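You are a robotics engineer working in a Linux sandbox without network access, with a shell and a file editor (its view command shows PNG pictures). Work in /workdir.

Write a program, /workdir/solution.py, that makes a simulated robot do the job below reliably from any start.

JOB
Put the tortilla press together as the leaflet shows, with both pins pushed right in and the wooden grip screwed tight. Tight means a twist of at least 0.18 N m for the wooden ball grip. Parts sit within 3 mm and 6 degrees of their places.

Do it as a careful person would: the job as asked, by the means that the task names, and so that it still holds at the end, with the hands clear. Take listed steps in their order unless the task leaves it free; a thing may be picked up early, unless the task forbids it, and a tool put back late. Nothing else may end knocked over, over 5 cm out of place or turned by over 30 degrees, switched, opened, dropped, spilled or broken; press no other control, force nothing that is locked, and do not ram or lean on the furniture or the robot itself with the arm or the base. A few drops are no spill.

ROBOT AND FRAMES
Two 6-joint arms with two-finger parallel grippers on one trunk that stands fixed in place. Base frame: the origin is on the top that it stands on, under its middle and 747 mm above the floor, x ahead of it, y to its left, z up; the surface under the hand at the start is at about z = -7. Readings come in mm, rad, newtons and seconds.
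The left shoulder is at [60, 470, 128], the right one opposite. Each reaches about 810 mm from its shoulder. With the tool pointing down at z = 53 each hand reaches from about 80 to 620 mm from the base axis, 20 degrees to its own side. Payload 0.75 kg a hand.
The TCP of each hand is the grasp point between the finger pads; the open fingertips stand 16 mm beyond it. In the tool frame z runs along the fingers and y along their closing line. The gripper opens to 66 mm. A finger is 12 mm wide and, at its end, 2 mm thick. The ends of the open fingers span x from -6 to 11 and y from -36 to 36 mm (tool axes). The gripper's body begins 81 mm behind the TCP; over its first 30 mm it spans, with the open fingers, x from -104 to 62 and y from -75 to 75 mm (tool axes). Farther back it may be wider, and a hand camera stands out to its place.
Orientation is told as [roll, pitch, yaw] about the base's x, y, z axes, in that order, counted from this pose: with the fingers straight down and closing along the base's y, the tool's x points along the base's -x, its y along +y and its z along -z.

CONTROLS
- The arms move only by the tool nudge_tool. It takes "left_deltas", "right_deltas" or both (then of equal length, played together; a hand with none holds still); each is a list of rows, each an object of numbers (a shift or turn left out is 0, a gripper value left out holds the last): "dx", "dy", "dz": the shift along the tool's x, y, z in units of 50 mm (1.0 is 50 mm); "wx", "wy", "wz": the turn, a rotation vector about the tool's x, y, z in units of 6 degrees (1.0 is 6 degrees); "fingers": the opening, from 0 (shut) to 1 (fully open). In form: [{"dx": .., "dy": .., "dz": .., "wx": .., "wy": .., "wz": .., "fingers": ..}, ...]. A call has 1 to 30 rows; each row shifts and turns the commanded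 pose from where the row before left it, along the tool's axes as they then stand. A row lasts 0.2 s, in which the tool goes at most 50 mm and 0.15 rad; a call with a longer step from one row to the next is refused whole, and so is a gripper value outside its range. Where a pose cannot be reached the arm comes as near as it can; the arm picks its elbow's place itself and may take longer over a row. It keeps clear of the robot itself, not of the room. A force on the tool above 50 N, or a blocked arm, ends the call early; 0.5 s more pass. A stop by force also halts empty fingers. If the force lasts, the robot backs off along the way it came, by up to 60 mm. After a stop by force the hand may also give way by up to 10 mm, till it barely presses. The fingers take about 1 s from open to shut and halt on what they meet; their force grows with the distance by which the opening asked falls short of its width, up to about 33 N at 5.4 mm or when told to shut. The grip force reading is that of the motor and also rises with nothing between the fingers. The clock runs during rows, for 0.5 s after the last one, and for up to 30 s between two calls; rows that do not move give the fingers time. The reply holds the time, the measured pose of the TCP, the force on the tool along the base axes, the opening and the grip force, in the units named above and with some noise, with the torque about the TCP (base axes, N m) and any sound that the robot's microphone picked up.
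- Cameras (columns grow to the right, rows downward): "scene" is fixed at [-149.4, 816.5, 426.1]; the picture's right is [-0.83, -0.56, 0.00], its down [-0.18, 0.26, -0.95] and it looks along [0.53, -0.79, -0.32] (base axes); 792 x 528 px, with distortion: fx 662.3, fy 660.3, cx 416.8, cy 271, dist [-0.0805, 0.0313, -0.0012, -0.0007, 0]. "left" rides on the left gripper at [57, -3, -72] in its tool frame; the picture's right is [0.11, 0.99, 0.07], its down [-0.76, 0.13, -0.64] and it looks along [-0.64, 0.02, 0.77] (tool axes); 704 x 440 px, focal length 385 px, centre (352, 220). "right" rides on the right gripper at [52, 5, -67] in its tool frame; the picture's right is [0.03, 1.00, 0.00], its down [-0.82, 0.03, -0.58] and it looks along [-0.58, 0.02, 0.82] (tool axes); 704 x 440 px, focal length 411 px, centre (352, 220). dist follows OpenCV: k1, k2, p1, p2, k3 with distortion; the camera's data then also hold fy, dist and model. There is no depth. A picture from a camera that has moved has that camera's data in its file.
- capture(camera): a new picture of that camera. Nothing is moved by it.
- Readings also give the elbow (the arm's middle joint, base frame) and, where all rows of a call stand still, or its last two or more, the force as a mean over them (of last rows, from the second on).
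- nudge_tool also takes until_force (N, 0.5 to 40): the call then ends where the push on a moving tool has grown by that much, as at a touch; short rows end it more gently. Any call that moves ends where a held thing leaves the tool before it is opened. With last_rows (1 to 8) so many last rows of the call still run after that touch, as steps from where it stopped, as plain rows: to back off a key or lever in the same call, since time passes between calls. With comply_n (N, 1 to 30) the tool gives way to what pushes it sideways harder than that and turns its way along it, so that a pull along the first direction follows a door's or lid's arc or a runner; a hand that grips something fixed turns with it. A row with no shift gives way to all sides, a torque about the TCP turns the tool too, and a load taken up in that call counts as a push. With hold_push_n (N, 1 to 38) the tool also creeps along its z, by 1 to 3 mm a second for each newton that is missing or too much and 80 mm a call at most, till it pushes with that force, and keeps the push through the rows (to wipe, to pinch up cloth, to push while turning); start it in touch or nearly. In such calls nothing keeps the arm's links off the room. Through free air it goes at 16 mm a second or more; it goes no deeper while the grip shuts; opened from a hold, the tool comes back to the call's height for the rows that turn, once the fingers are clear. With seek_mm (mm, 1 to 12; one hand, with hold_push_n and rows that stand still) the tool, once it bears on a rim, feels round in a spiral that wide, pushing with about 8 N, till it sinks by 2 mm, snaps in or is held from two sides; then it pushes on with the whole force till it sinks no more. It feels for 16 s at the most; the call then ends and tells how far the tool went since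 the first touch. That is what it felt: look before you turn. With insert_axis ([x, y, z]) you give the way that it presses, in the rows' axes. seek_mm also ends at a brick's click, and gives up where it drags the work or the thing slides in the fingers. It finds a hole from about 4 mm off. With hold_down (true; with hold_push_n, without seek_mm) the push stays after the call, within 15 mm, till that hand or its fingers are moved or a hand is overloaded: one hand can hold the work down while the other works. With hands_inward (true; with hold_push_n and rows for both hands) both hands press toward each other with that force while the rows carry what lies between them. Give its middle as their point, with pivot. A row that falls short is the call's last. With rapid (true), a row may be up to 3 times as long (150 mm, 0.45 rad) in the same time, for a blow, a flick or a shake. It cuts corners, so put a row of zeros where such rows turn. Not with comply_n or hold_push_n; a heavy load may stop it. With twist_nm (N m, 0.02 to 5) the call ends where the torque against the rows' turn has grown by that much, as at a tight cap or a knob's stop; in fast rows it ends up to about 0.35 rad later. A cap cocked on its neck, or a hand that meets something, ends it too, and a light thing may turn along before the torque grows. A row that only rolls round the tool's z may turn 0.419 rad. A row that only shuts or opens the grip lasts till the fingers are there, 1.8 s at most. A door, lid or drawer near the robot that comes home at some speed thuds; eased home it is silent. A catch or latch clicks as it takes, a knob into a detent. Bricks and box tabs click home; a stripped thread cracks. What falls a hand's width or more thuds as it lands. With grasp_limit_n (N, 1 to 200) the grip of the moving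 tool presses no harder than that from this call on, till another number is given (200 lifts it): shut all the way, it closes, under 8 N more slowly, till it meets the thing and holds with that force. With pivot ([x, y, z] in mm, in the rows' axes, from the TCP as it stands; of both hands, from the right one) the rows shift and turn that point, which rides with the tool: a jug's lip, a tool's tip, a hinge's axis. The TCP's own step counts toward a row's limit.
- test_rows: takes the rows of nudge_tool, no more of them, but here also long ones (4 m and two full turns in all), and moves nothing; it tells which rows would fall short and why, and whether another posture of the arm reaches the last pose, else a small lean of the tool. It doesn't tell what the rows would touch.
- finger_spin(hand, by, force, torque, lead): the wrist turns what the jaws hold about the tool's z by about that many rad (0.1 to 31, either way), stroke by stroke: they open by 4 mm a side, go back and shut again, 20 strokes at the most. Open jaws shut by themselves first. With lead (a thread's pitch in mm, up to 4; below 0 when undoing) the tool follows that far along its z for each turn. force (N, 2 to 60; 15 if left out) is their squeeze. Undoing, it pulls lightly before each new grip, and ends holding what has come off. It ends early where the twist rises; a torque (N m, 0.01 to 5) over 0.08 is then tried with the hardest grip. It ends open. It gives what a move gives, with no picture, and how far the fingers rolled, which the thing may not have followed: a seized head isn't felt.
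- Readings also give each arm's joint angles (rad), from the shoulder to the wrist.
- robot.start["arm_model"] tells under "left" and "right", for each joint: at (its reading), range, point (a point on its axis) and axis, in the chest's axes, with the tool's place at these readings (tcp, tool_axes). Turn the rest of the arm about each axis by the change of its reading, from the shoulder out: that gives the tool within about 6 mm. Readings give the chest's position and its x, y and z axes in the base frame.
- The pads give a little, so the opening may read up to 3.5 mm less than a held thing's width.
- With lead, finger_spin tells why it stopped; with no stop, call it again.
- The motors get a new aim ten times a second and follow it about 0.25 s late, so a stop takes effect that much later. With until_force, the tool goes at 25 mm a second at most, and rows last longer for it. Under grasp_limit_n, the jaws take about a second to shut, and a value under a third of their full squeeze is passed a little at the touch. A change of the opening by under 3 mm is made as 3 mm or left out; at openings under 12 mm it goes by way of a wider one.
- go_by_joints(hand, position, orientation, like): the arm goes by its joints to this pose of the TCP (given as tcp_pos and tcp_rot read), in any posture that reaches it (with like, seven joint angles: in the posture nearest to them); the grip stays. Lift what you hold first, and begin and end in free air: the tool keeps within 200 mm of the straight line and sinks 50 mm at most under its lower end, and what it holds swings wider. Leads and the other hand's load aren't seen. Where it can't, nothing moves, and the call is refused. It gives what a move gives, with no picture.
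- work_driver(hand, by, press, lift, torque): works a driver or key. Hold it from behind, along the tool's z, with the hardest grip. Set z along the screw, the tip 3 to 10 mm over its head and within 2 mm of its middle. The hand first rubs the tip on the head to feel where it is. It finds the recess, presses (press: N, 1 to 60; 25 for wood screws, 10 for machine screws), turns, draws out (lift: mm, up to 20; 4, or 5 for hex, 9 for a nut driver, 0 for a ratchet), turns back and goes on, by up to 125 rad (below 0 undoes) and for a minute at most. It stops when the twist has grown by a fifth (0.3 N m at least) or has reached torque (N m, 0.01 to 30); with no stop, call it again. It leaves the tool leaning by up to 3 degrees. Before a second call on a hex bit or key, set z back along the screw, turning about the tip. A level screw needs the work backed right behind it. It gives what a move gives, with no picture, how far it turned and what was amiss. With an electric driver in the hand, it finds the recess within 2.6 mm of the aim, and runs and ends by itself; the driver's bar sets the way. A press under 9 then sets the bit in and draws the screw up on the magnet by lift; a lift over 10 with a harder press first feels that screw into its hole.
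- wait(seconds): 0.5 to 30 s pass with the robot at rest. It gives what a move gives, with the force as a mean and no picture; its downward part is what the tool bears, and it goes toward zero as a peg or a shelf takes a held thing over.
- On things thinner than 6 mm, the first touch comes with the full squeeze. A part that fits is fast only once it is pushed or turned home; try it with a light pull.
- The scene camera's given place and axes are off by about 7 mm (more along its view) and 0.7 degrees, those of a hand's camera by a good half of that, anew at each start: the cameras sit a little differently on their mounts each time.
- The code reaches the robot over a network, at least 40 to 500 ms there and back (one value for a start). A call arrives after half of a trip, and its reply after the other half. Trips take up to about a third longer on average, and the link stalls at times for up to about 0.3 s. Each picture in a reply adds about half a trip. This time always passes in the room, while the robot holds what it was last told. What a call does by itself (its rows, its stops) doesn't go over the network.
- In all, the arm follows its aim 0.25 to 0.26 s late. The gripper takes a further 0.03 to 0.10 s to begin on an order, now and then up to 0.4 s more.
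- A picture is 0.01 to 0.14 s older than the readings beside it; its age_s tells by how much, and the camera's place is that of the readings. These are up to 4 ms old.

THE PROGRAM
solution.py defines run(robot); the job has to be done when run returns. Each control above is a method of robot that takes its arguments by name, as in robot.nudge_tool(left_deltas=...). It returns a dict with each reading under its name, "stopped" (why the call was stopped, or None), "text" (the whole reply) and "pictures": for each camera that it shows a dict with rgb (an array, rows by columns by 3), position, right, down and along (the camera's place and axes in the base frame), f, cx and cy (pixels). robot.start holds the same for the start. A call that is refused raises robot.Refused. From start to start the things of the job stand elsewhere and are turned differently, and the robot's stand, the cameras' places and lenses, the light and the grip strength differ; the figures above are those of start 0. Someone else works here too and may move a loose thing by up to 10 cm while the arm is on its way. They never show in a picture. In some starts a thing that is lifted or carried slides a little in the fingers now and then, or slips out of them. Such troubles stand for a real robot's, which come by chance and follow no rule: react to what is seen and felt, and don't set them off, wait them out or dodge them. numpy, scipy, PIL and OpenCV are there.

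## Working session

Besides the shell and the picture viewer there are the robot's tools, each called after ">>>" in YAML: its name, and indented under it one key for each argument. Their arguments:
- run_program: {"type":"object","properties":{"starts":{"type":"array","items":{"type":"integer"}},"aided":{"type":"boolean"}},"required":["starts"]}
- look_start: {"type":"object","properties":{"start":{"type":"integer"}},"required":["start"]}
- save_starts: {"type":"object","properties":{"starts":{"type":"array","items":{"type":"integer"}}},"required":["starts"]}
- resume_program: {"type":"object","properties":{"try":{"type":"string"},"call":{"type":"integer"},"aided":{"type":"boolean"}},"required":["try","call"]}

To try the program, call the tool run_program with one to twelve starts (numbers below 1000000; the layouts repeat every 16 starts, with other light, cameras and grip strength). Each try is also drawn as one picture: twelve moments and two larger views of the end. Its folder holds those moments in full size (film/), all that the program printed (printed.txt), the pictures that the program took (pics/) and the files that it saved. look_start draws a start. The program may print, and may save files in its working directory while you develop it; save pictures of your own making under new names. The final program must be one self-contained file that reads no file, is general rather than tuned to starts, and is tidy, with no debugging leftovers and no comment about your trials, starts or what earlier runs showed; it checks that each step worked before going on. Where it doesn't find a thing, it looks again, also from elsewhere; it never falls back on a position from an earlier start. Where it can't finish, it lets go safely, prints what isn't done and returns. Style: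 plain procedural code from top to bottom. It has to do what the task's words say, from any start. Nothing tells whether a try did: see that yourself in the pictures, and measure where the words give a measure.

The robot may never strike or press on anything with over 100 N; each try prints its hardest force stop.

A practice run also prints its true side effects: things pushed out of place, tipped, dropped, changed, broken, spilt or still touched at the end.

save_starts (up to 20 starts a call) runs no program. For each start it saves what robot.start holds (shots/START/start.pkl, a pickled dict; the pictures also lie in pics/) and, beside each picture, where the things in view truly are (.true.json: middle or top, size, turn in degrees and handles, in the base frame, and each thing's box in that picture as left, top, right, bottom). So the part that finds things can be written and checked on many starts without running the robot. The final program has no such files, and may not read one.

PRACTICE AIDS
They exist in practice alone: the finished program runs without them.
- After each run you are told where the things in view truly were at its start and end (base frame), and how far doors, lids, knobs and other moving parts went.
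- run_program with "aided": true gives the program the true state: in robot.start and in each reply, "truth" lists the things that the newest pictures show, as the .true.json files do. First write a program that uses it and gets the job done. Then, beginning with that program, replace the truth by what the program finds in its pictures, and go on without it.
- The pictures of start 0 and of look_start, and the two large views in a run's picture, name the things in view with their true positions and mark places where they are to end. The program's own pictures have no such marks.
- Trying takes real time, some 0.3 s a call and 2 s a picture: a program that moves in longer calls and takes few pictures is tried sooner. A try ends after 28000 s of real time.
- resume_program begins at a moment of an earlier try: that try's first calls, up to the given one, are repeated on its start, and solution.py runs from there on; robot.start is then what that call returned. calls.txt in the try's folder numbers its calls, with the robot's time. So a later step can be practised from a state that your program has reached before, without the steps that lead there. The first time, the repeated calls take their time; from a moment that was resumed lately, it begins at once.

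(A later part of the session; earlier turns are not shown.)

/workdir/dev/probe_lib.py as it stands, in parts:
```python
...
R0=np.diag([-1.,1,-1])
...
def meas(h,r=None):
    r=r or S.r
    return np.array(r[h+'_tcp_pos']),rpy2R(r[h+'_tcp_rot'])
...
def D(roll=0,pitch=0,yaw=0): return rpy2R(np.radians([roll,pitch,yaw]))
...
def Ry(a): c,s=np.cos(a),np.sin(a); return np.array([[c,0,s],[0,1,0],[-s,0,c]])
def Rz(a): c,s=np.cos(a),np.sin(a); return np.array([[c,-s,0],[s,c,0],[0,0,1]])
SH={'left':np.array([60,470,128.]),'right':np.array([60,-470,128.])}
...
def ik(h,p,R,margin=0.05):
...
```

```bash
cd /workdir; cat > /tmp/f.py <<'E'
import sys; sys.path.insert(0,'dev')
from probe_lib import *
np.set_printoptions(precision=1,suppress=True,linewidth=250)
L=pickle.load(open('runs/005_start0/log.pkl','rb'))
h='right'
M=[d for d in L if d['tag']=='move right']
f=lambda a:' '.join('%.1f'%x for x in a)
for d in M[:3]: print(meas(h,d)[0]-d['cmd'][h][0])
p0=M[0]['cmd'][h][0]
for ax in range(3):
    seg=M[3+32*ax:35+32*ax]
    print('axis',ax);print(' cmd',f([d['cmd'][h][0][ax]-p0[ax] for d in seg]))
    for a in range(3): print('  e',a,f([meas(h,d)[0][a]-d['cmd'][h][0][a] for d in seg]))
q0=ik(h,*M[0]['cmd'][h])
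for j in range(6):
    seg=M[98+20*j:119+20*j]
    print('joint',j);print(' cmd',f([(ik(h,*d['cmd'][h])-q0)[j]*1e3 for d in seg]))
    print(' err',f([(ik(h,*meas(h,d))-ik(h,*d['cmd'][h]))[j]*1e3 for d in seg]))
E
python3 /tmp/f.py
```

```text
[-3.1 -5.9 -3.7]
[-2.9 -5.7 -3.6]
[-2.9 -5.7 -3.6]
axis 0
 cmd 2.0 4.0 6.0 8.0 10.0 12.0 14.0 16.0 14.0 12.0 10.0 8.0 6.0 4.0 2.0 0.0 -2.0 -4.0 -6.0 -8.0 -10.0 -12.0 -14.0 -16.0 -14.0 -12.0 -10.0 -8.0 -6.0 -4.0 -2.0 0.0
  e 0 -2.9 -3.5 -4.0 -4.1 -2.7 -3.0 -2.7 -2.5 -0.4 1.4 3.1 4.1 5.2 4.3 4.8 4.3 4.2 3.4 4.4 3.5 3.0 3.2 3.8 3.6 1.5 -0.8 -2.7 -3.7 -3.4 -2.7 -3.4 -4.0
  e 1 -3.7 -2.2 -1.3 -1.2 -1.6 -1.5 -1.1 -0.7 -0.5 -0.6 -0.8 -1.8 -2.5 -2.6 -3.4 -2.3 -1.8 -2.2 -2.7 -2.1 -1.8 -1.9 -2.0 -2.5 -2.7 -3.0 -2.4 -1.6 -0.8 -0.4 -0.3 -0.2
  e 2 -4.5 -3.4 -3.4 -3.3 -3.1 -3.1 -3.5 -3.0 -2.7 -3.7 -4.7 -7.4 -9.9 -11.3 -11.4 -10.7 -10.5 -10.8 -11.2 -11.2 -10.2 -11.3 -10.7 -11.2 -11.4 -11.5 -9.9 -7.6 -3.9 -3.0 -2.7 -2.7
axis 1
 cmd 2.0 4.0 6.0 8.0 10.0 12.0 14.0 16.0 14.0 12.0 10.0 8.0 6.0 4.0 2.0 0.0 -2.0 -4.0 -6.0 -8.0 -10.0 -12.0 -14.0 -16.0 -14.0 -12.0 -10.0 -8.0 -6.0 -4.0 -2.0 0.0
  e 0 -2.1 -0.8 0.4 1.2 1.3 1.9 1.1 1.4 1.4 0.8 0.6 0.1 -0.3 -1.0 0.3 -0.4 -0.2 0.1 0.2 -0.7 -0.4 0.3 -0.5 0.0 0.0 0.1 1.2 1.2 1.2 1.2 1.4 1.7
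  e 1 -0.9 -1.7 -2.8 -4.3 -4.5 -4.7 -4.5 -4.7 -2.7 -1.1 0.8 0.7 0.7 0.2 1.0 0.9 1.0 0.9 1.3 1.9 1.5 0.9 0.9 0.8 -1.3 -3.3 -4.1 -4.5 -4.4 -4.7 -4.9 -5.6
  e 2 -2.2 -2.0 -2.7 -2.3 -3.3 -1.8 -1.7 -3.1 -3.1 -3.8 -4.3 -7.6 -10.6 -11.7 -11.5 -12.0 -12.3 -11.3 -11.7 -11.8 -12.1 -12.3 -12.0 -11.4 -11.4 -10.8 -8.7 -6.7 -4.3 -2.3 -1.7 -2.5
axis 2
 cmd 2.0 4.0 6.0 8.0 10.0 12.0 14.0 16.0 14.0 12.0 10.0 8.0 6.0 4.0 2.0 0.0 -2.0 -4.0 -6.0 -8.0 -10.0 -12.0 -14.0 -16.0 -14.0 -12.0 -10.0 -8.0 -6.0 -4.0 -2.0 0.0
  e 0 2.2 2.4 1.9 0.6 0.8 0.3 0.2 0.5 0.6 1.5 2.1 2.5 3.6 4.0 3.6 3.6 4.1 4.4 4.1 3.9 4.3 3.6 3.6 3.7 3.7 3.3 2.2 1.6 1.2 0.2 0.6 0.2
  e 1 -4.6 -4.3 -4.7 -4.3 -4.0 -4.4 -4.7 -4.5 -4.5 -3.8 -3.3 -3.0 -2.1 -1.6 -2.2 -1.9 -1.6 -1.6 -1.7 -1.8 -1.5 -2.3 -2.2 -1.8 -1.7 -2.0 -2.7 -3.2 -3.5 -4.5 -4.5 -4.8
  e 2 -3.3 -3.7 -5.3 -7.2 -7.8 -10.0 -10.4 -10.8 -8.6 -6.3 -4.0 -1.9 0.3 1.4 1.4 2.6 2.1 1.8 1.3 1.6 1.5 1.1 2.9 2.2 0.2 -1.9 -4.3 -6.4 -8.6 -10.9 -11.1 -12.8
joint 0
 cmd 0.0 4.0 8.0 12.0 16.0 20.0 16.0 12.0 8.0 4.0 0.0 -4.0 -8.0 -12.0 -16.0 -20.0 -16.0 -12.0 -8.0 -4.0 0.0
 err -3.4 -2.6 -5.6 -3.1 -1.4 -2.4 1.7 4.9 8.4 6.5 6.4 2.2 6.2 3.2 3.9 6.2 1.5 -2.2 -6.3 -7.5 -6.7
joint 1
 cmd 0.0 8.0 16.0 24.0 32.0 40.0 32.0 24.0 16.0 8.0 0.0 -8.0 -16.0 -24.0 -32.0 -40.0 -32.0 -24.0 -16.0 -8.0 0.0
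 err 16.1 7.8 0.1 -0.4 -3.3 -6.6 1.8 9.3 17.8 25.6 25.0 23.6 26.8 27.6 27.1 26.0 18.4 10.3 2.8 1.4 0.8
joint 2
 cmd 0.0 8.0 16.0 24.0 32.0 40.0 32.0 24.0 16.0 8.0 0.0 -8.0 -16.0 -24.0 -32.0 -40.0 -32.0 -24.0 -16.0 -8.0 0.0
 err -1.4 0.5 1.9 -1.3 1.8 -1.9 7.7 4.4 5.9 5.6 8.5 4.3 9.2 6.0 8.9 11.9 2.3 -2.7 0.5 -6.4 -9.2
joint 3
 cmd -0.0 8.0 16.0 24.0 32.0 40.0 32.0 24.0 16.0 8.0 -0.0 -8.0 -16.0 -24.0 -32.0 -40.0 -32.0 -24.0 -16.0 -8.0 -0.0
 err -11.3 -19.4 -19.4 -20.0 -17.6 -16.8 -12.4 -13.0 -8.6 -11.6 -10.6 -10.0 -11.1 -9.6 -8.4 -9.1 -18.1 -16.2 -16.2 -14.7 -12.1
joint 4
 cmd 0.0 8.0 16.0 24.0 32.0 40.0 32.0 24.0 16.0 8.0 0.0 -8.0 -16.0 -24.0 -32.0 -40.0 -32.0 -24.0 -16.0 -8.0 0.0
 err 5.0 4.2 -0.0 -9.0 6.4 -0.1 15.1 7.2 8.6 7.8 5.4 8.9 7.5 4.6 6.3 11.0 -0.4 -4.9 -5.6 -12.5 4.4
joint 5
 cmd 0.0 8.0 16.0 24.0 32.0 40.0 32.0 24.0 16.0 8.0 0.0 -8.0 -16.0 -24.0 -32.0 -40.0 -32.0 -24.0 -16.0 -8.0 0.0
 err 3.5 3.1 0.5 -2.3 -3.0 -1.9 4.8 9.0 8.9 15.2 4.0 12.0 16.4 6.7 14.8 13.3 3.1 -1.8 -9.8 1.2 -3.2
```

```bash
cd /workdir
cat > dev/geo.py <<'E'
import numpy as np, cv2
def unit(v): return v/np.linalg.norm(v,axis=-1,keepdims=True)
def spread(a,b,gap):
    n=max(2,int(abs(b-a)/gap+.437)); return a+(b-a)*(np.arange(n)+.5)/n
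def box(x0,x1,y0,y1,z0,z1,gap=3.):
    lo,hi=np.array([x0,y0,z0],float),np.array([x1,y1,z1],float);E=[]
    for a in range(3):
        b,c=(a+1)%3,(a+2)%3
        for u in(lo[b],hi[b]):
            for v in(lo[c],hi[c]):
                for t in spread(lo[a],hi[a],gap):
                    e=np.zeros(8);e[[a,b,c,3+a]]=t,u,v,1;E.append(e)
    return np.array(E),np.vstack([np.c_[np.eye(3),hi],np.c_[-np.eye(3),-lo]])
def ring(axis,centre,r,gap=2.):
    a=np.eye(3)[axis];u=np.eye(3)[(axis+1)%3];v=np.cross(a,u)
    t=spread(0,2*np.pi,gap/r)[:,None]
    rad=np.cos(t)*u+np.sin(t)*v
    return np.c_[centre+r*rad,np.cross(a,rad),np.zeros((len(t),2))],np.zeros((0,4))
def cone(axis,centre,a0,a1,r0,r1=None,gap=2.,rims=(1,1)):
    r1=r0 if r1 is None else r1
    a=np.eye(3)[axis];centre=np.array(centre,float);k=(r1-r0)/(a1-a0)
    E=[ring(axis,centre+a*t,r,gap)[0] for t,r,use in((a0,r0,rims[0]),(a1,r1,rims[1])) if use]
    E+=[[[*(centre+a*t),*a,side*(r0+k*(t-a0)),k]] for t in spread(a0,a1,gap) for side in(1,-1)]
    rad=ring(axis,np.zeros(3),1.,2*np.pi/(48 if r0>30 else 16))[0][:,:3]
    n=rad-k*a;d=n@(centre+a*a0)+r0*np.cos(np.pi/len(rad))
    return np.vstack(E),np.vstack([np.c_[n,d]/np.hypot(1,k),[*a,centre@a+a1],[*-a,-centre@a-a0]])
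def shape(*solids):
    return dict(edges=np.vstack([s[0] for s in solids]),hulls=[s[1] for s in solids if len(s[1])])
def outline(sh,eye):
    E=sh['edges'];P=E[:,:3].copy();T=E[:,3:6].copy();ok=np.ones(len(E),bool)
    i=np.flatnonzero(E[:,6]);a=T[i];r=E[i,6:7];k=E[i,7:8]
    d=eye-P[i];al=(d*a).sum(1,keepdims=True);d=d-al*a;dist=np.linalg.norm(d,axis=1,keepdims=True)+1e-9
    c=(abs(r)+k*al)/dist;ok[i]=abs(c[:,0])<.98;c=c.clip(-1,1)
    u=(c*d+np.sign(r)*np.sqrt(1-c*c)*np.cross(a,d))/dist
    P[i]+=abs(r)*u;T[i]=a+k*u
    return P,T,ok
def hidden(hulls,eye,P,grow=-.15):
    out=np.zeros(len(P),bool);D=P-eye
    for H in hulls:
        den=D@H[:,:3].T;t=(H[:,3]+grow-H[:,:3]@eye)/np.where(abs(den)<1e-9,1e-9,den)
        out|=np.where(den<-1e-9,t,0).max(1).clip(0)<np.where(den>=-1e-9,t,1).min(1).clip(None,1)
    return out
def tensor(rgb,sig=.9):
    L=np.log(cv2.GaussianBlur(rgb.astype(np.float32),(0,0),sig)+14)
    lum=L.mean(2);C=np.dstack([lum,1.2*(L[...,1]-L[...,0]),.8*(L[...,1]-L[...,2])])
    gx=cv2.Scharr(C,cv2.CV_32F,1,0)/32;gy=cv2.Scharr(C,cv2.CV_32F,0,1)/32
    return np.dstack([(gx*gx).sum(2),(gx*gy).sum(2),(gy*gy).sum(2)])
def sample(im,uv):
    return cv2.remap(im,uv[...,0].astype(np.float32),uv[...,1].astype(np.float32),cv2.INTER_LINEAR)
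def match(Tn,uv,n,sig):
    w=max(3,3*sig);s=np.arange(-w,w+.1,.5)
    G=sample(Tn,uv[:,None]+s[:,None]*n[:,None]);nx,ny=n[:,:1],n[:,1:]
    en=(G[...,0]*nx*nx+2*G[...,1]*nx*ny+G[...,2]*ny*ny).clip(0);tot=G[...,0]+G[...,2]
    e=cv2.GaussianBlur(np.sqrt(en),(5,1),1.);q=(en/(tot+1e-7))**6*en/(en+.02**2)*(1+np.minimum(e/.1,2))
    a,b,c=e[:,:-2],e[:,1:-1],e[:,2:]
    peak=(b>a)&(b>=c);pos=s[1:-1]+.25*(a-c)/np.minimum(a-2*b+c,-1e-9)*peak
    W=peak*q[:,1:-1]*np.exp(-.5*(pos/sig)**2);j=W.argmax(1);i=np.arange(len(uv))
    return pos[i,j],W[i,j]/(W.sum(1)+.25)
E
cat > dev/models.py <<'E'
from geo import *
PB=dict(R=81,dz0=7,dz1=18,ch=1,tz0=8,tz1=16,lw=22,ly1=111.5,hw=20,hy1=111.5,ly=95,lz=29,lr=10,lx0=12.5,lx1=22,hy=95,hz=52,hr=10,hx0=7.7,hx1=20,
 ls0=106,ls1=110,lsz=28,lsx=12.5,hs0=106,hs1=110,hsz=52,hsx=8,hole=4.5,hole2=4.5,cap=2.5,capr=8)
def base(p):
    globals().update(p)
    S=[cone(2,[0,0,0],dz0,dz1,R,gap=5),(ring(2,[0,0,dz1+ch],R-ch,5)[0][:0],cone(2,[0,0,0],dz1-1,dz1+ch,R-ch)[1]),box(-lw,lw,70,ly1,tz0,tz1),box(-hw,hw,-hy1,-70,tz0,tz1),box(-lsx,lsx,ls0,ls1,tz1-1,lsz),box(-hsx,hsx,-hs1,-hs0,tz1-1,hsz)]
    for y,z,r,x0,x1,ho in((ly,lz,lr,lx0,lx1,hole),(-hy,hz,hr,hx0,hx1,hole2)):
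        for a,b in((x0,x1),(-x1,-x0)):
            e,h=cone(0,[0,y,z],a,b,r);S.append((e[(e[:,2]>=z-1e-6)],h))
            e,h=box(a,b,y-r,y+r,tz1-1,z,2.5);S.append((e[e[:,5]>0],h))
        S+=[ring(0,[x,y,z],ho,1.2) for x in(x1,x0,-x0)]
        S.append(cone(0,[0,y,z],-x1-cap,-x1,capr,rims=(1,0)))
    return shape(*S)
PP=dict(R=79,t=5,rw=7,ry0=72,ry1=72,rz=25,kx=11.5,ky=97,kz=10,kr=9,ny=68,nz0=4,nz1=15,hole=4.3)
def plate(p):
    globals().update(p)
    return shape(cone(2,[0,0,0],0,t,R,gap=5),box(-rw,rw,-ry0,ry1,t-1,rz,4),box(-kx,kx,ny,ky-kr*.6,nz0,nz1),cone(0,[0,ky,kz],-kx-.2,kx+.2,kr),ring(0,[kx+.2,ky,kz],hole,1.5),ring(0,[-kx-.2,ky,kz],hole,1.5))
PL=dict(w=7,z0=-6.5,z1=6.5,er=9,ex=7.2,L=200,br=13,b0=-6.5,b1=6.5,sr=3,s1=16,hole=4.3)
def lever(p):
    globals().update(p)
    return shape(box(-w,w,5,L-br*.7,z0,z1,5),cone(0,[0,0,0],-ex,ex,er),ring(0,[ex,0,0],hole,1.5),ring(0,[-ex,0,0],hole,1.5),cone(2,[0,L,0],b0,b1,br),cone(2,[0,L,0],b1,s1,sr,gap=1.5))
PN=dict(hr=9,hl=10,ch=1,sr=3,t0=49,t1=53,tr=1.6)
def pin(p):
    globals().update(p)
    o=[0,0,0]
    return shape(cone(0,o,-hl,hl,hr),cone(0,o,hl,t0,sr,rims=(0,0)),cone(0,o,t0,t1,sr,tr,1.2,(0,1)))
PG=dict(nr=10.5,z1=12,r1=13,z2=16,r=16,z3=31,r4=13,z4=36)
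def grip(p):
    globals().update(p)
    o=[0,0,0]
    return shape(cone(2,o,0,z1,nr,rims=(1,0)),cone(2,o,z1,z2,r1,r),cone(2,o,z2,z3,r,rims=(0,0)),cone(2,o,z3,z4,r,r4))
MOD=dict(base=(base,PB),plate=(plate,PP),lever=(lever,PL),pin=(pin,PN),grip=(grip,PG))
E
cat > dev/fit0.py <<'E'
import sys,os; sys.path.insert(0,'/workdir/dev')
import pickle,numpy as np,cv2
from probe_lib import Rot,Rz,Ry,meas,ik
import models
from geo import *
np.set_printoptions(precision=2,suppress=True,linewidth=200)
L=pickle.load(open('/workdir/runs/004_start0/log.pkl','rb'))
V=[]
for i,d in enumerate(L):
    if d['tag'].startswith('cap'):
        h=d['tag'][4:];p=d['pictures'][h]
        V.append(dict(h=h,rgb=p['rgb'],f=p['f'],c0=np.array(p['position']),R0=Rot.from_matrix(np.array([p['right'],p['down'],p['along']]).T).as_matrix(),tool=meas(h,L[i-1]),cmd=L[i-1]['cmd'][h]))
mask={}
for h in('left','right'):
    a=np.array([v['rgb'].max(2) for v in V if v['h']==h]);m=(np.percentile(a,75,axis=0)<(45 if h=='left' else 35)).astype(np.uint8)
    mask[h]=cv2.dilate(cv2.morphologyEx(m,cv2.MORPH_CLOSE,np.ones((25,25))),np.ones((11,11))).astype(np.float32)
for v in V: v['T']=tensor(v['rgb']);v['c']=v['c0'].copy();v['R']=v['R0'].copy()
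O={'base':['base',np.array([298,-46,2.5]),Rz(np.radians(-80))],
 'plate':['plate',np.array([251,152,2.5])-Rz(np.radians(121))@[0,13.5,0],Rz(np.radians(121))],
 'lever':['lever',np.array([335,-199,18.])-Rz(np.radians(102))@[0,102,0],Rz(np.radians(102))],
 'pin1':['pin',np.array([330,-316,17.])-Rz(np.radians(100))@[21.5,0,0],Rz(np.radians(100))],
 'pin2':['pin',np.array([422,-388,11.3])-Rz(np.radians(23))@[21.5,0,0],Rz(np.radians(23))],
 'grip':['grip',np.array([351,332,2.5]),np.eye(3)]}
PAR={k:dict(v[1]) for k,v in models.MOD.items()}
def build(): return {k:models.MOD[k][0](PAR[k]) for k in PAR}
CC=np.array([351.5,219.5])
def proj(v,W):
    X=(W-v['c'])@v['R'];return X[:,:2]/X[:,2:]*v['f']+CC,X
def visible(v,name,SHP):
    k,p,R=O[name];eye=(v['c']-p)@R;P,T,ok=outline(SHP[k],eye);W=P@R.T+p
    uv,X=proj(v,W);ok&=(X[:,2]>30)&(uv[:,0]>4)&(uv[:,0]<699)&(uv[:,1]>4)&(uv[:,1]<435)
    i=np.flatnonzero(ok)
    if len(i): i=i[sample(mask[v['h']],uv[None,i])[0]<.5]
    for k2,p2,R2 in O.values():
        if len(i): i=i[~hidden(SHP[k2]['hulls'],(v['c']-p2)@R2,(W[i]-p2)@R2)]
    t=unit(proj(v,W[i]+.01*T[i]@R.T)[0]-uv[i])
    return i,W[i],uv[i],t[:,::-1]*[1,-1]
def draw(v,SHP,z=1):
    im=cv2.resize(((v['rgb'][:,:,::-1]/255.)**.55*255).astype(np.uint8),None,fx=z,fy=z,interpolation=cv2.INTER_CUBIC)
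    for n in O:
        for u in visible(v,n,SHP)[2]: cv2.circle(im,tuple((((u+.5)*z-.5)*8).round().astype(int).tolist()),8,(0,0,255),-1,cv2.LINE_AA,3)
    return im[::-1,::-1]
def camJ(v,W,n):
    X=(W-v['c'])@v['R'];g=np.c_[n,-(n*X[:,:2]).sum(1)/X[:,2]]*v['f']/X[:,2:];return g@v['R'].T
def coarse(v,SHP):
    T=v['T'];tr=T[...,0]+T[...,2]+.03**2
    A=cv2.GaussianBlur(np.dstack([(T[...,0]-T[...,2])/tr,2*T[...,1]/tr])*(1-mask[v['h']])[...,None],(0,0),2.5)
    r=[visible(v,n,SHP) for n in O];W=np.vstack([a[1] for a in r])[::2];n=np.vstack([a[3] for a in r])[::2]
    c2=np.c_[n[:,0]**2-n[:,1]**2,2*n[:,0]*n[:,1]];best=(-1,)
    g=np.radians(np.arange(-7,7.1,.4));R0=v['R']
    for rz in np.radians([-4,-2,0,2,4]):
      for dz in(-8,0,8):
        Rs=R0@Rot.from_rotvec([[a,b,rz] for a in g for b in g]).as_matrix();c=v['c']+dz*R0[:,2]
        X=(W-c)@Rs;uv=X[...,:2]/X[...,2:]*v['f']+CC
        s=(sample(A,uv)*c2).sum((1,2))/len(W);j=s.argmax()
        if s[j]>best[0]: best=(s[j],Rs[j],c)
    v['R'],v['c']=best[1:]
def refine(v,SHP,sigs):
    for sig in sigs:
        r=[visible(v,n,SHP) for n in O];W,uv,n=[np.vstack([a[j] for a in r]) for j in(1,2,3)]
        d,w=match(v['T'],uv,n,sig);g=camJ(v,W,n);J=-np.c_[g,np.cross(W-v['c'],g)]
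        x=np.linalg.solve(J.T@(J*w[:,None])+np.diag([.3]*3+[3e3]*3)*sig**2,J.T@(w*d))
        v['c']=v['c']+x[:3];v['R']=Rot.from_rotvec(x[3:]).as_matrix()@v['R']
    return w.mean()
def store(): pickle.dump(([(v['c'],v['R'],v['f']) for v in V],O,PAR),open('/workdir/dev/fit0.pkl','wb'))
def load():
    c,o,p=pickle.load(open('/workdir/dev/fit0.pkl','rb'));O.update(o)
    for k in p: PAR[k].update({a:b for a,b in p[k].items() if a in PAR[k]})
    for v,x in zip(V,c): v['c'],v['R'],v['f']=x
if __name__=='__main__':
    SHP=build()
    for i,v in enumerate(V):
        coarse(v,SHP);q=refine(v,SHP,[6,6,5,4,4,3,3,3,2,2,2,1.5,1.5])
        print(i,v['h'],round(q,2),v['c']-v['c0'],np.degrees(Rot.from_matrix(v['R']@v['R0'].T).as_rotvec()))
    store()
    ims=[cv2.resize(draw(v,SHP),None,fx=.6,fy=.6,interpolation=cv2.INTER_AREA) for v in V[1:40:3][:12]]
    cv2.imwrite('/tmp/m.png',np.vstack([np.hstack(ims[i:i+3]) for i in range(0,12,3)]))
E
time python3 dev/fit0.py
```

```text
0 right 0.59 [ 4.75 -2.6   9.17] [-5.29  2.63 -0.07]
1 right 0.63 [ 4.45 -9.46  2.42] [-3.92  2.79  0.84]
2 right 0.6 [ -1.74 -15.36   6.95] [-1.52  2.44  2.9 ]
3 right 0.58 [ -1.61 -13.87  12.03] [-4.45  1.74  1.13]
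4 right 0.62 [-6.59 -8.12  0.39] [-3.97  1.18 -0.4 ]
5 right 0.58 [ 8.08 -2.62 -1.24] [-4.9   2.13 -1.62]
6 right 0.62 [6.99 1.69 0.37] [-5.75  3.96 -0.01]
7 right 0.5 [10.13 -5.07 12.45] [-5.44  2.07  2.59]
8 right 0.66 [ 6.05 -8.36  1.52] [0.97 3.65 4.16]
9 right 0.57 [  9.23 -15.12  16.1 ] [-5.78  2.21  2.12]
10 right 0.44 [-5.87 -7.26  7.12] [-5.51  0.9  -1.95]
11 right 0.59 [ 7.6  -5.09 -0.29] [-4.41  2.17  3.67]
12 right 0.49 [ 0.17 -4.64  5.19] [-2.65 -1.15 -0.6 ]
13 right 0.49 [ 12.41 -10.63  11.01] [-4.61  3.37 -1.7 ]
14 right 0.53 [ 7.71 -5.09  2.99] [-4.83  1.57  0.12]
15 right 0.68 [-5.2  -6.22  9.61] [-5.06  0.16 -0.6 ]
16 right 0.63 [ 0.41 -4.61  0.3 ] [-1.03  3.89  2.19]
17 right 0.78 [ 2.58  8.47 24.05] [-12.67  -0.33  -0.2 ]
18 right 0.61 [-0.25 -2.91  1.33] [-0.12  3.11  2.53]
19 right 0.72 [-2.6  -6.33 10.48] [-5.42  0.71 -1.33]
20 right 0.63 [ 0.25 -2.04 -1.34] [-0.61  3.69  2.81]
21 right 0.68 [3.3  2.51 9.46] [-2.83  4.57  2.  ]
22 right 0.68 [ 4.09 -2.97 -2.82] [-3.59  2.35 -0.72]
23 right 0.75 [-7.86 -0.99 19.13] [-5.92 -2.32 -0.71]
24 left 0.69 [ 2.14  1.17 14.21] [1.82 4.46 1.41]
25 left 0.86 [ 0.46  0.98 13.2 ] [ 1.8   1.05 -2.56]
26 left 0.75 [10.05  2.31 12.03] [ 3.06  1.98 -1.58]
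27 left 0.64 [ 4.44 12.08  5.81] [ 2.77  0.87 -1.93]
28 left 0.73 [ 6.65  3.47 10.24] [ 4.03  0.51 -2.69]
29 left 0.56 [2.03 7.29 2.71] [ 3.06 -1.21 -0.95]
30 left 0.56 [3.88 7.07 4.08] [ 2.44  0.07 -2.23]
31 left 0.6 [4.42 8.15 5.05] [ 1.33  1.18 -2.18]
32 left 0.64 [-3.93 20.49 10.99] [ 2.63  0.03 -2.51]
33 left 0.64 [ 2.56 10.4  17.85] [ 3.88  1.29 -1.19]
34 left 0.55 [-5.25  6.49  7.2 ] [ 3.7  -1.21 -0.49]
35 left 0.4 [-0.34 -2.06  1.49] [1.66 0.3  0.16]
36 left 0.6 [13.09 11.5   9.99] [ 2.47  1.48 -2.14]
37 left 0.57 [4.21 9.28 7.37] [ 3.13 -0.38 -1.07]
38 left 0.65 [ 5.83  9.54 12.14] [ 3.    0.96 -1.49]
39 left 0.58 [ 2.81 11.44  1.91] [ 1.69  1.15 -2.63]
real	0m10.437s
user	0m10.810s
sys	0m0.491s
```

View /tmp/m.png

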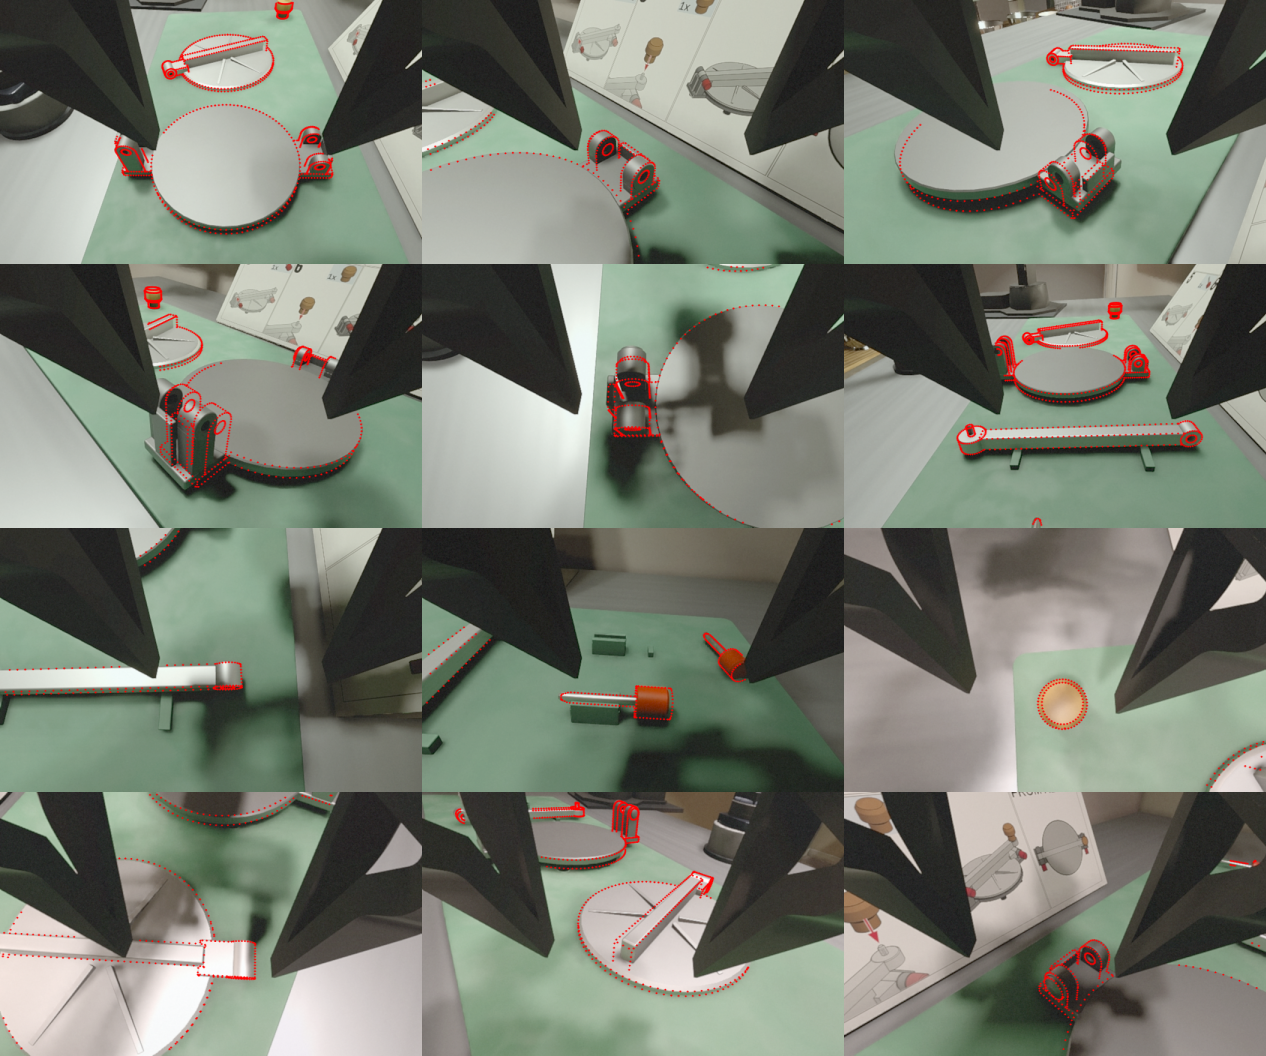

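```bash
cd /workdir; cat > dev/fit1.py <<'E'
from fit0 import *
from probe_lib import SH
def chain(h,q):
    A=Rz(q[0]);B=A@Ry(q[1]);C=B@Ry(q[2]);Dm=C@Rz(q[3]);E=Dm@Ry(q[4]);R=E@Rz(q[5])
    s=SH[h];e=s+B@[59.55,0,300];w=e+C[:,2]*300
    return w+R[:,2]*199.8,R,np.array([s,s,e,w,w,w]),np.array([A[:,2],A[:,1],A[:,1],C[:,2],Dm[:,1],E[:,2]])
def torques(h,q):
    p,R,P,A=chain(h,q);t=np.zeros(6)
    for m,c,n in((.8,P[1]+.7*(P[2]-P[1]),2),(.7,P[2]+.6*(P[3]-P[2]),3),(.9,p+R@[-8,0,-100],6)):
        t[:n]+=(np.cross(c-P[:n],[0,0,-m*9.81e-3])*A[:n]).sum(1)
    return t
for v in V:
    v['q']=ik(v['h'],*v['tool'],None);v['tau']=torques(v['h'],v['q']);v['lag']=v['q']-ik(v['h'],*v['cmd'],None)
    v['cm']=v['tool'][1].T@(v['c0']-v['tool'][0]),v['tool'][1].T@v['R0']
def model(v,th):
    q=v['q']+th[:6]+th[6:12]*v['tau']+th[12:18]*np.tanh(v['tau']/.03)
    p,R=chain(v['h'],q)[:2]
    return p+R@(v['cm'][0]+th[18:21])+th[24:27],R@Rot.from_rotvec(th[21:24]).as_matrix()@v['cm'][1]
SG=np.r_[[.02]*6,.01,.01,.01,.05,.05,.05,[.02]*6,[3]*3,[.006]*3,[2]*3]
TH={h:np.zeros(27) for h in('left','right')}
def kres(v,th):
    c,R=model(v,th);return np.r_[v['c']-c,Rot.from_matrix(v['R']@R.T).as_rotvec()]
def ba(sig,kw,shape_sd=1.,verbose=False):
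    SHP=build();idx={};n=0
    def add(k,m):
        nonlocal n;idx[k]=np.arange(n,n+m);n+=m
    for i in range(len(V)): add(i,6)
    for k in O: add('o'+k,6)
    for k in PAR: add('p'+k,len(PAR[k]))
    for h in TH: add(h,27);add('f'+h,1)
    dS={k:[models.MOD[k][0]({**PAR[k],a:PAR[k][a]+1e-6}) for a in PAR[k]] for k in PAR}
    H=np.zeros((n,n));b=np.zeros(n);Q=[];RS=[]
    def acc(ix,J,r,w): H[np.ix_(ix,ix)]+=J.T@(J*w[:,None]);b[ix]+=J.T@(w*r)
    for i,v in enumerate(V):
        ws=[]
        for name,(k,p,R) in O.items():
            j,W,uv,nn=visible(v,name,SHP)
            if len(j)<5: continue
            d,w=match(v['T'],uv,nn,sig);ws+=list(w);RS+=list(d[w>.5]);g=camJ(v,W,nn);eye=(v['c']-p)@R;P0=outline(SHP[k],eye)[0][j]
            w=w*np.minimum(1,(170/np.linalg.norm(W-v['c'],axis=1)))**2
            Jp=np.array([((outline(s,eye)[0][j]-P0)@R.T*g).sum(1)/1e-6 for s in dS[k]]).T
            J=np.c_[-g,-np.cross(W-v['c'],g),g,np.cross(W-p,g),Jp,((uv-CC)*nn).sum(1)]
            acc(np.r_[idx[i],idx['o'+name],idx['p'+k],idx['f'+v['h']]],J,d,w/sig**2/3)
        Q.append(np.mean(ws));th=TH[v['h']];r=kres(v,th)
        J=np.array([(kres(v,th+e*1e-5)-r)/1e-5 for e in np.eye(27)]).T;w=1/np.r_[[kw]*3,[kw*.006]*3]**2
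        acc(np.r_[idx[i],idx[v['h']]],np.c_[np.eye(6),J],-r,w/(1+(w*r*r).sum()/12))
    for h in TH: acc(idx[h],np.eye(27),-TH[h],1/SG**2);acc(idx['f'+h],np.eye(1),np.zeros(1),np.array([FW]))
    for k in PAR: acc(idx['p'+k],np.eye(len(PAR[k])),np.array([models.MOD[k][1][a]-PAR[k][a] for a in PAR[k]]),np.array([1e4 if (k,a)==('base','R') else 1/shape_sd**2 for a in PAR[k]]))
    for k,(m,p,R) in O.items():
        w=np.r_[1,1,1,1e4,1e4,1e4];r=np.zeros(6)
        if m in('base','plate','grip'): w[2:5]=1e3,1e9,1e9;r[2]=2.5-p[2]
        if m=='base': w[:2]=1e3;w[5]=1e8
        if m=='lever': w[3:5]=1e9
        acc(idx['o'+k],np.eye(6),r,w)
    x=np.linalg.solve(H,b)
    for i,v in enumerate(V): e=x[idx[i]];v['c']=v['c']+e[:3];v['R']=Rot.from_rotvec(e[3:]).as_matrix()@v['R'];v['f']*=1+x[idx['f'+v['h']]][0]
    for k in O: e=x[idx['o'+k]];O[k][1]=O[k][1]+e[:3];O[k][2]=Rot.from_rotvec(e[3:]).as_matrix()@O[k][2]
    for k in PAR:
        for a,e in zip(PAR[k],x[idx['p'+k]]): PAR[k][a]+=e
    for h in TH: TH[h]=TH[h]+x[idx[h]]
    print(sig,round(np.mean(Q),3),round(np.std(RS),3));return Q
FW=1e12
def report():
    for k in PAR: print(k,' '.join('%s=%.1f'%x for x in PAR[k].items()))
    for k in O: print(k,O[k][1],np.degrees(Rot.from_matrix(O[k][2]).as_euler('xyz')))
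    for h in TH: t=TH[h];print(h,'off',t[:6]*1e3,'sag',t[6:12]*1e3,'play',t[12:18]*1e3,'cam',t[18:21],t[21:24]*1e3,'base',t[24:],[v['f'] for v in V if v['h']==h][0])
    r=np.array([kres(v,TH[v['h']]) for v in V]);print(np.linalg.norm(r[:,:3],axis=1).round(1));print(np.degrees(np.linalg.norm(r[:,3:],axis=1)).round(1))
if __name__=='__main__':
    load()
    for rnd in range(3):
        for sig in(3,3,2.5,2): Q=ba(sig,1.5,2.)
        SHP=build()
        for v,q in zip(V,Q):
            q=refine(v,SHP,[2]);old=v['c'],v['R'];v['c'],v['R']=model(v,TH[v['h']])
            if refine(v,SHP,[6,5,4,3,3,2,2])<q-.03: v['c'],v['R']=old
    for sig in(2,1.5,1.5,1.5,1.2,1.2): Q=ba(sig,1,2.)
    print(np.array(Q));report();store();pickle.dump(TH,open('dev/th.pkl','wb'))
E
time python3 dev/fit1.py | tail -22
cat > dev/ov.py <<'E'
from fit0 import *
load();SHP=build();ims=[]
for a in sys.argv[1:]:
    i,x,y=map(int,a.split(':'));ims.append(cv2.getRectSubPix(np.ascontiguousarray(draw(V[i],SHP,2.5)),(400,400),(x*2.5,y*2.5)))
cv2.imwrite('/tmp/m.png',np.vstack([np.hstack(ims[i:i+4]) for i in range(0,len(ims),4)]))
E
python3 dev/ov.py 2:370:320 8:370:330 12:420:315 6:315:290 7:390:290 10:300:300 20:370:310 18:380:300 22:340:290 24:380:295 29:370:310 28:370:280
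```

```text
1.5 0.733 0.902
1.5 0.734 0.885
1.5 0.734 0.88
1.2 0.722 0.809
1.2 0.723 0.798
[0.71 0.73 0.72 0.72 0.76 0.66 0.73 0.75 0.76 0.7  0.73 0.78 0.68 0.69 0.68 0.78 0.7  0.75 0.71 0.76 0.74 0.8  0.77 0.74 0.7  0.86 0.78 0.65 0.76 0.63 0.66 0.68 0.7  0.72 0.69 0.69 0.74 0.7  0.71
 0.66]
base R=81.0 dz0=11.1 dz1=18.3 ch=1.0 tz0=9.9 tz1=17.2 lw=23.0 ly1=111.8 hw=22.7 hy1=111.8 ly=97.1 lz=28.4 lr=8.6 lx0=13.4 lx1=23.2 hy=97.4 hz=53.4 hr=8.7 hx0=8.6 hx1=23.0 ls0=107.0 ls1=111.3 lsz=28.0 lsx=14.1 hs0=107.6 hs1=111.4 hsz=52.9 hsx=9.2 hole=4.2 hole2=4.2 cap=2.2 capr=7.1
plate R=78.7 t=4.2 rw=5.5 ry0=66.7 ry1=72.9 rz=23.2 kx=12.2 ky=99.2 kz=10.5 kr=6.5 ny=69.2 nz0=1.5 nz1=13.4 hole=5.4
lever w=6.8 z0=-8.5 z1=4.4 er=8.7 ex=7.6 L=201.7 br=12.3 b0=-8.8 b1=5.4 sr=2.5 s1=16.1 hole=4.1
pin hr=8.6 hl=8.9 ch=1.0 sr=2.2 t0=49.3 t1=53.7 tr=1.7
grip nr=10.2 z1=14.2 r1=12.4 z2=16.3 r=15.5 z3=30.2 r4=13.1 z4=33.6
base [297.95 -45.99   2.5 ] [  0.     0.   -80.01]
plate [261.86 159.24   2.5 ] [ -0.    -0.   121.81]
lever [ 435.51 -177.71   17.63] [ -0.   0. 102.]
pin1 [ 334.19 -339.66   18.25] [-0.01  1.7  99.27]
pin2 [ 401.83 -398.85   12.82] [-0.   -0.38 23.13]
grip [348.88 333.21   2.5 ] [ 0. -0.  0.]
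left off [ 1.4   3.61 -5.54 14.44 46.38 23.05] sag [ 0.   -0.95  2.49  7.12 -7.14  0.12] play [ 0.    3.61 -5.54 -1.9  -0.81  0.62] cam [ 2.84 -0.39 -5.38] [ 1.44 -0.58  2.11] base [ 4.57  0.52 -0.67] 384.5999983744482
right off [ 2.01  5.94 -1.76 -7.01 72.27 -4.75] sag [ 0.   -0.86 -0.87  1.42  0.7   0.39] play [ 0.    5.94 -1.76 -0.59  0.27  2.08] cam [3.22 3.9  0.99] [-2.95  5.12 -1.18] base [11.48 -2.79  1.83] 411.19999967327567
[0.1 0.6 0.5 1.  0.7 0.3 0.4 0.7 0.6 0.4 0.5 0.8 1.  0.8 0.5 0.1 0.6 0.7 0.4 0.3 0.7 0.7 1.2 0.4 0.2 0.5 1.  1.4 2.1 1.2 1.1 0.5 0.2 0.7 0.5 0.8 0.3 0.4 0.5 0.4]
[0.2 0.1 0.2 0.1 0.2 0.2 0.2 0.2 0.1 0.1 0.2 0.1 0.1 0.1 0.2 0.1 0.1 0.1 0.2 0.2 0.1 0.2 0.2 0.2 0.  0.2 0.1 0.2 0.5 0.2 0.1 0.2 0.1 0.1 0.2 0.3 0.1 0.1 0.1 0.2]
real	0m22.550s
user	0m26.125s
sys	0m0.196s
```

View /tmp/m.png

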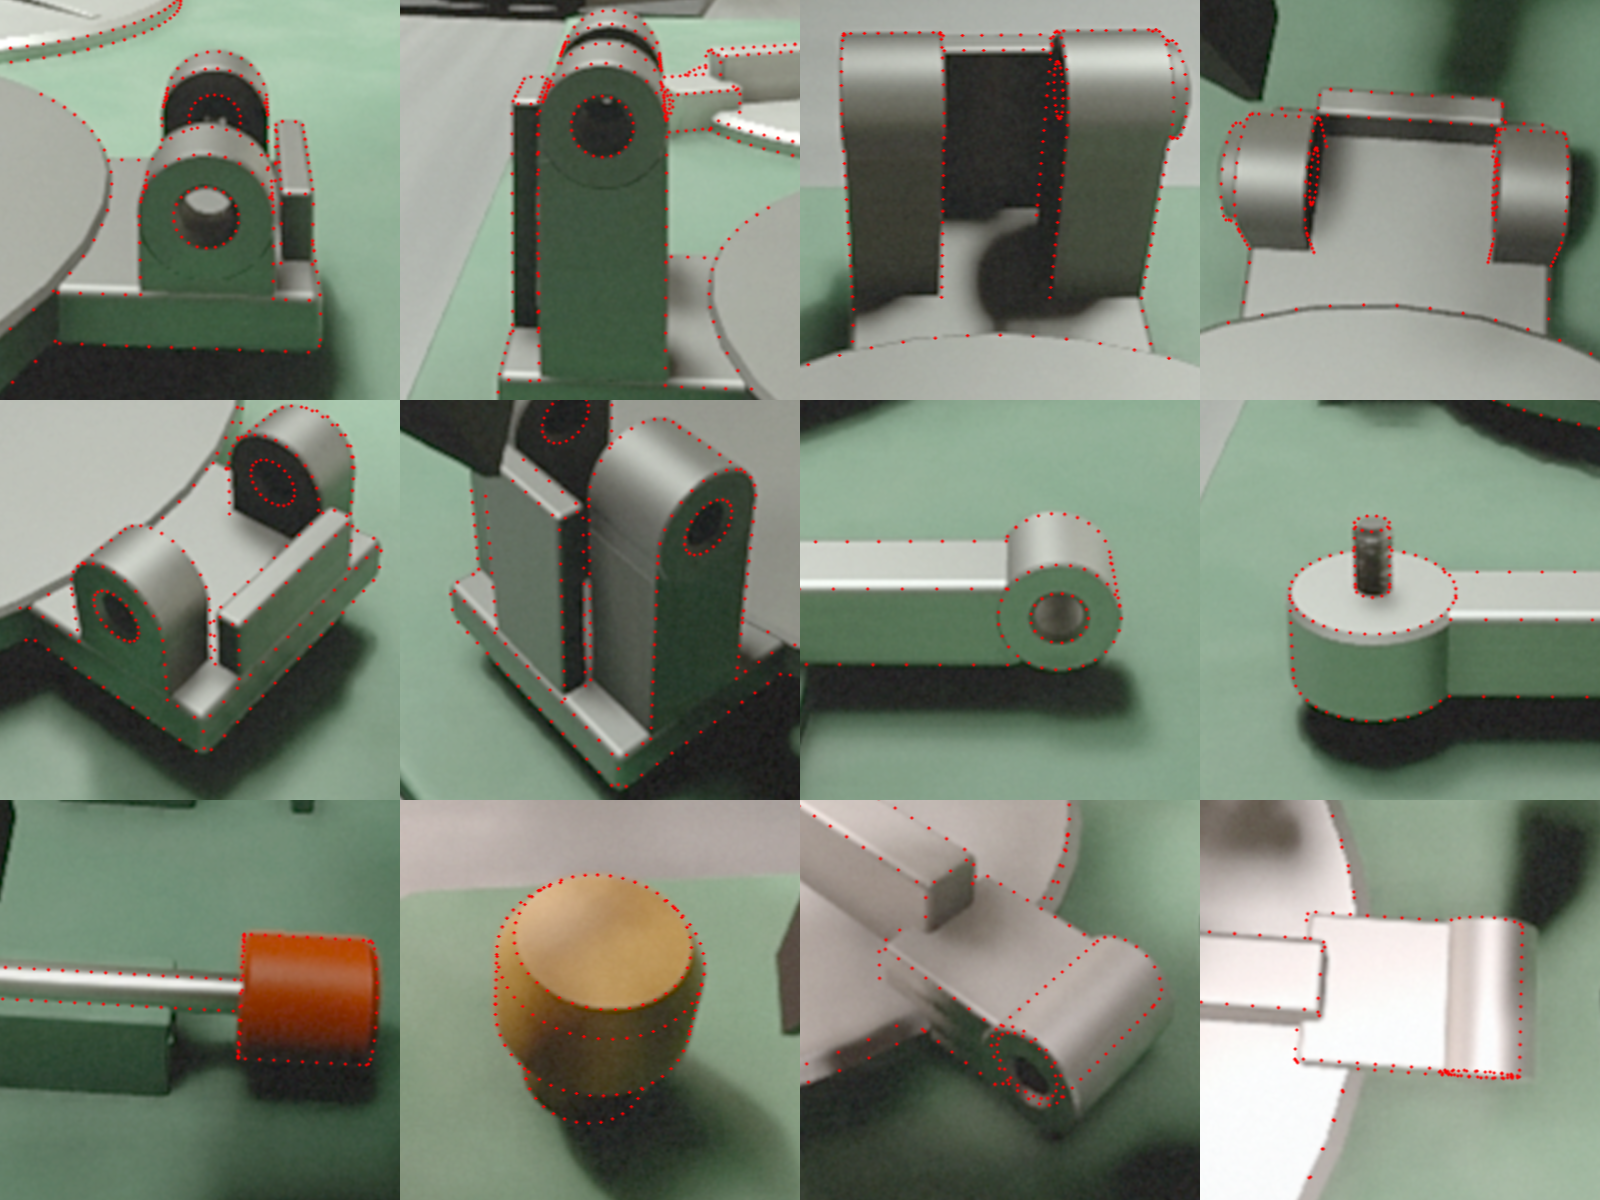

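```bash
cd /workdir; python3 - <<'E'
import re
s=open('dev/geo.py').read()
a=s.index('def tensor');b=s.index('def sample')
s=s[:a]+'''MIX=np.array([[1/3,1/3,1/3],[-1.2,1.2,0],[0,.8,-.8]],np.float32)
def tensor(rgb,sig=.8):
    I=cv2.GaussianBlur(rgb.astype(np.float32),(0,0),sig);lv=32*(cv2.GaussianBlur(I,(0,0),5)+14)
    gx=cv2.Scharr(I,cv2.CV_32F,1,0)/lv@MIX.T;gy=cv2.Scharr(I,cv2.CV_32F,0,1)/lv@MIX.T
    return np.dstack([(gx*gx).sum(2),(gx*gy).sum(2),(gy*gy).sum(2)])
'''+s[b:]
open('dev/geo.py','w').write(s)
s=open('dev/models.py').read()
s=re.sub(r'PP=dict.*','PP=dict(R=79,t=4.4,R2=77.5,t2=5.8,rw=5.8,ry0=70,ry1=73,rz=24.8,kx=12,ky=97.2,kz=9.1,kr=8.7,ny=69,nz0=4,nz1=13.5,hole=4.1)',s)
s=s.replace('cone(2,[0,0,0],0,t,R,gap=5),box(-rw,rw,-ry0,ry1,t-1,rz,4)','cone(2,[0,0,0],0,t,R,gap=5),cone(2,[0,0,0],t,t2,R,R2,5,(0,1)),box(-rw,rw,-ry0,ry1,t2,rz,4)')
s=re.sub(r'PN=dict.*','PN=dict(hr=8.9,hl=9.2,hb=9.6,sr=2.9,t0=49,t1=53.3,tr=1.6)',s).replace('-hl,hl,hr','-hb,hl,hr')
s=re.sub(r'PG=dict.*','PG=dict(nr=10.3,z1=13,r1=12.5,z2=17,r=15.7,z3=31.5,r4=13,z4=35.5)',s)
open('dev/models.py','w').write(s)
E
cat > dev/fit2.py <<'E'
from fit1 import *
load();TH.update(pickle.load(open('dev/th.pkl','rb')))
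for k in('base','lever'): models.MOD[k][1].update(PAR[k])
for k in('plate','pin','grip'): PAR[k]=dict(models.MOD[k][1])
for sig in(4,4,3,3,3,2,2,2): ba(sig,.5,.03)
for sig in(2,1.5,1.5,1.5,1.2,1.2,1.2,1.2): Q=ba(sig,.6,.7)
report();store();pickle.dump(TH,open('dev/th.pkl','wb'))
E
python3 dev/fit2.py | tail -16; python3 dev/ov.py 29:370:310 28:370:280 2:200:230 9:400:110 31:300:270 22:340:290 21:330:290 24:380:295
```

```text
1.2 0.721 0.796
base R=81.0 dz0=11.7 dz1=18.9 ch=1.0 tz0=10.4 tz1=17.8 lw=22.9 ly1=111.8 hw=22.7 hy1=111.9 ly=97.1 lz=28.8 lr=8.8 lx0=13.5 lx1=23.2 hy=97.4 hz=53.9 hr=8.8 hx0=8.7 hx1=23.0 ls0=107.1 ls1=111.3 lsz=28.5 lsx=14.1 hs0=107.6 hs1=111.5 hsz=53.4 hsx=9.2 hole=4.2 hole2=4.3 cap=2.2 capr=7.1
plate R=78.0 t=4.6 R2=78.2 t2=5.5 rw=5.5 ry0=70.1 ry1=72.6 rz=24.0 kx=12.1 ky=98.9 kz=8.4 kr=8.8 ny=69.0 nz0=3.7 nz1=13.9 hole=3.8
lever w=6.6 z0=-8.6 z1=4.4 er=8.7 ex=7.6 L=201.9 br=12.2 b0=-8.9 b1=5.3 sr=2.6 s1=16.1 hole=4.1
pin hr=8.7 hl=8.7 hb=9.3 sr=2.1 t0=49.1 t1=53.4 tr=1.6
grip nr=10.2 z1=13.7 r1=12.2 z2=17.1 r=15.6 z3=30.9 r4=13.0 z4=34.5
base [297.88 -45.98   2.51] [  0.     0.   -80.01]
plate [262.35 159.26   2.49] [ -0.    -0.   121.57]
lever [ 435.42 -177.83   18.29] [ -0.     0.   101.98]
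pin1 [ 333.91 -339.33   18.5 ] [-0.02  1.66 99.13]
pin2 [ 402.13 -398.87   12.72] [-0.   -0.54 23.14]
grip [348.98 333.04   2.5 ] [ 0. -0.  0.]
left off [-0.59  2.91 -5.   14.15 47.67 22.07] sag [  0.    -0.86   2.68  14.35 -15.02   0.48] play [ 0.    2.91 -5.   -1.32  1.13  2.58] cam [ 2.75 -0.46 -5.57] [-0.34 -1.9   2.06] base [ 5.66  0.37 -0.02] 384.59999654408756
right off [ 3.74  4.12  0.6  -5.87 72.6  -3.27] sag [ 0.   -0.61 -1.71  1.67  1.82  1.01] play [ 0.    4.12  0.6  -0.08  0.08  5.36] cam [3.28 4.15 1.14] [-2.17  5.84 -1.1 ] base [12.64 -3.03  2.23] 411.1999998645308
[0.1 0.3 0.3 0.6 0.5 0.3 0.2 0.6 0.3 0.4 0.3 0.4 0.3 0.4 0.2 0.1 0.3 0.3 0.3 0.3 0.4 0.5 1.  0.2 0.2 0.3 0.4 1.6 0.8 1.6 0.8 0.7 0.3 0.5 0.2 0.7 0.3 0.5 0.4 0.4]
[0.1 0.1 0.1 0.1 0.2 0.1 0.1 0.1 0.  0.2 0.2 0.1 0.  0.1 0.1 0.  0.1 0.1 0.2 0.2 0.1 0.1 0.1 0.2 0.1 0.1 0.1 0.1 0.2 0.2 0.  0.1 0.1 0.1 0.1 0.3 0.1 0.1 0.1 0.2]
```

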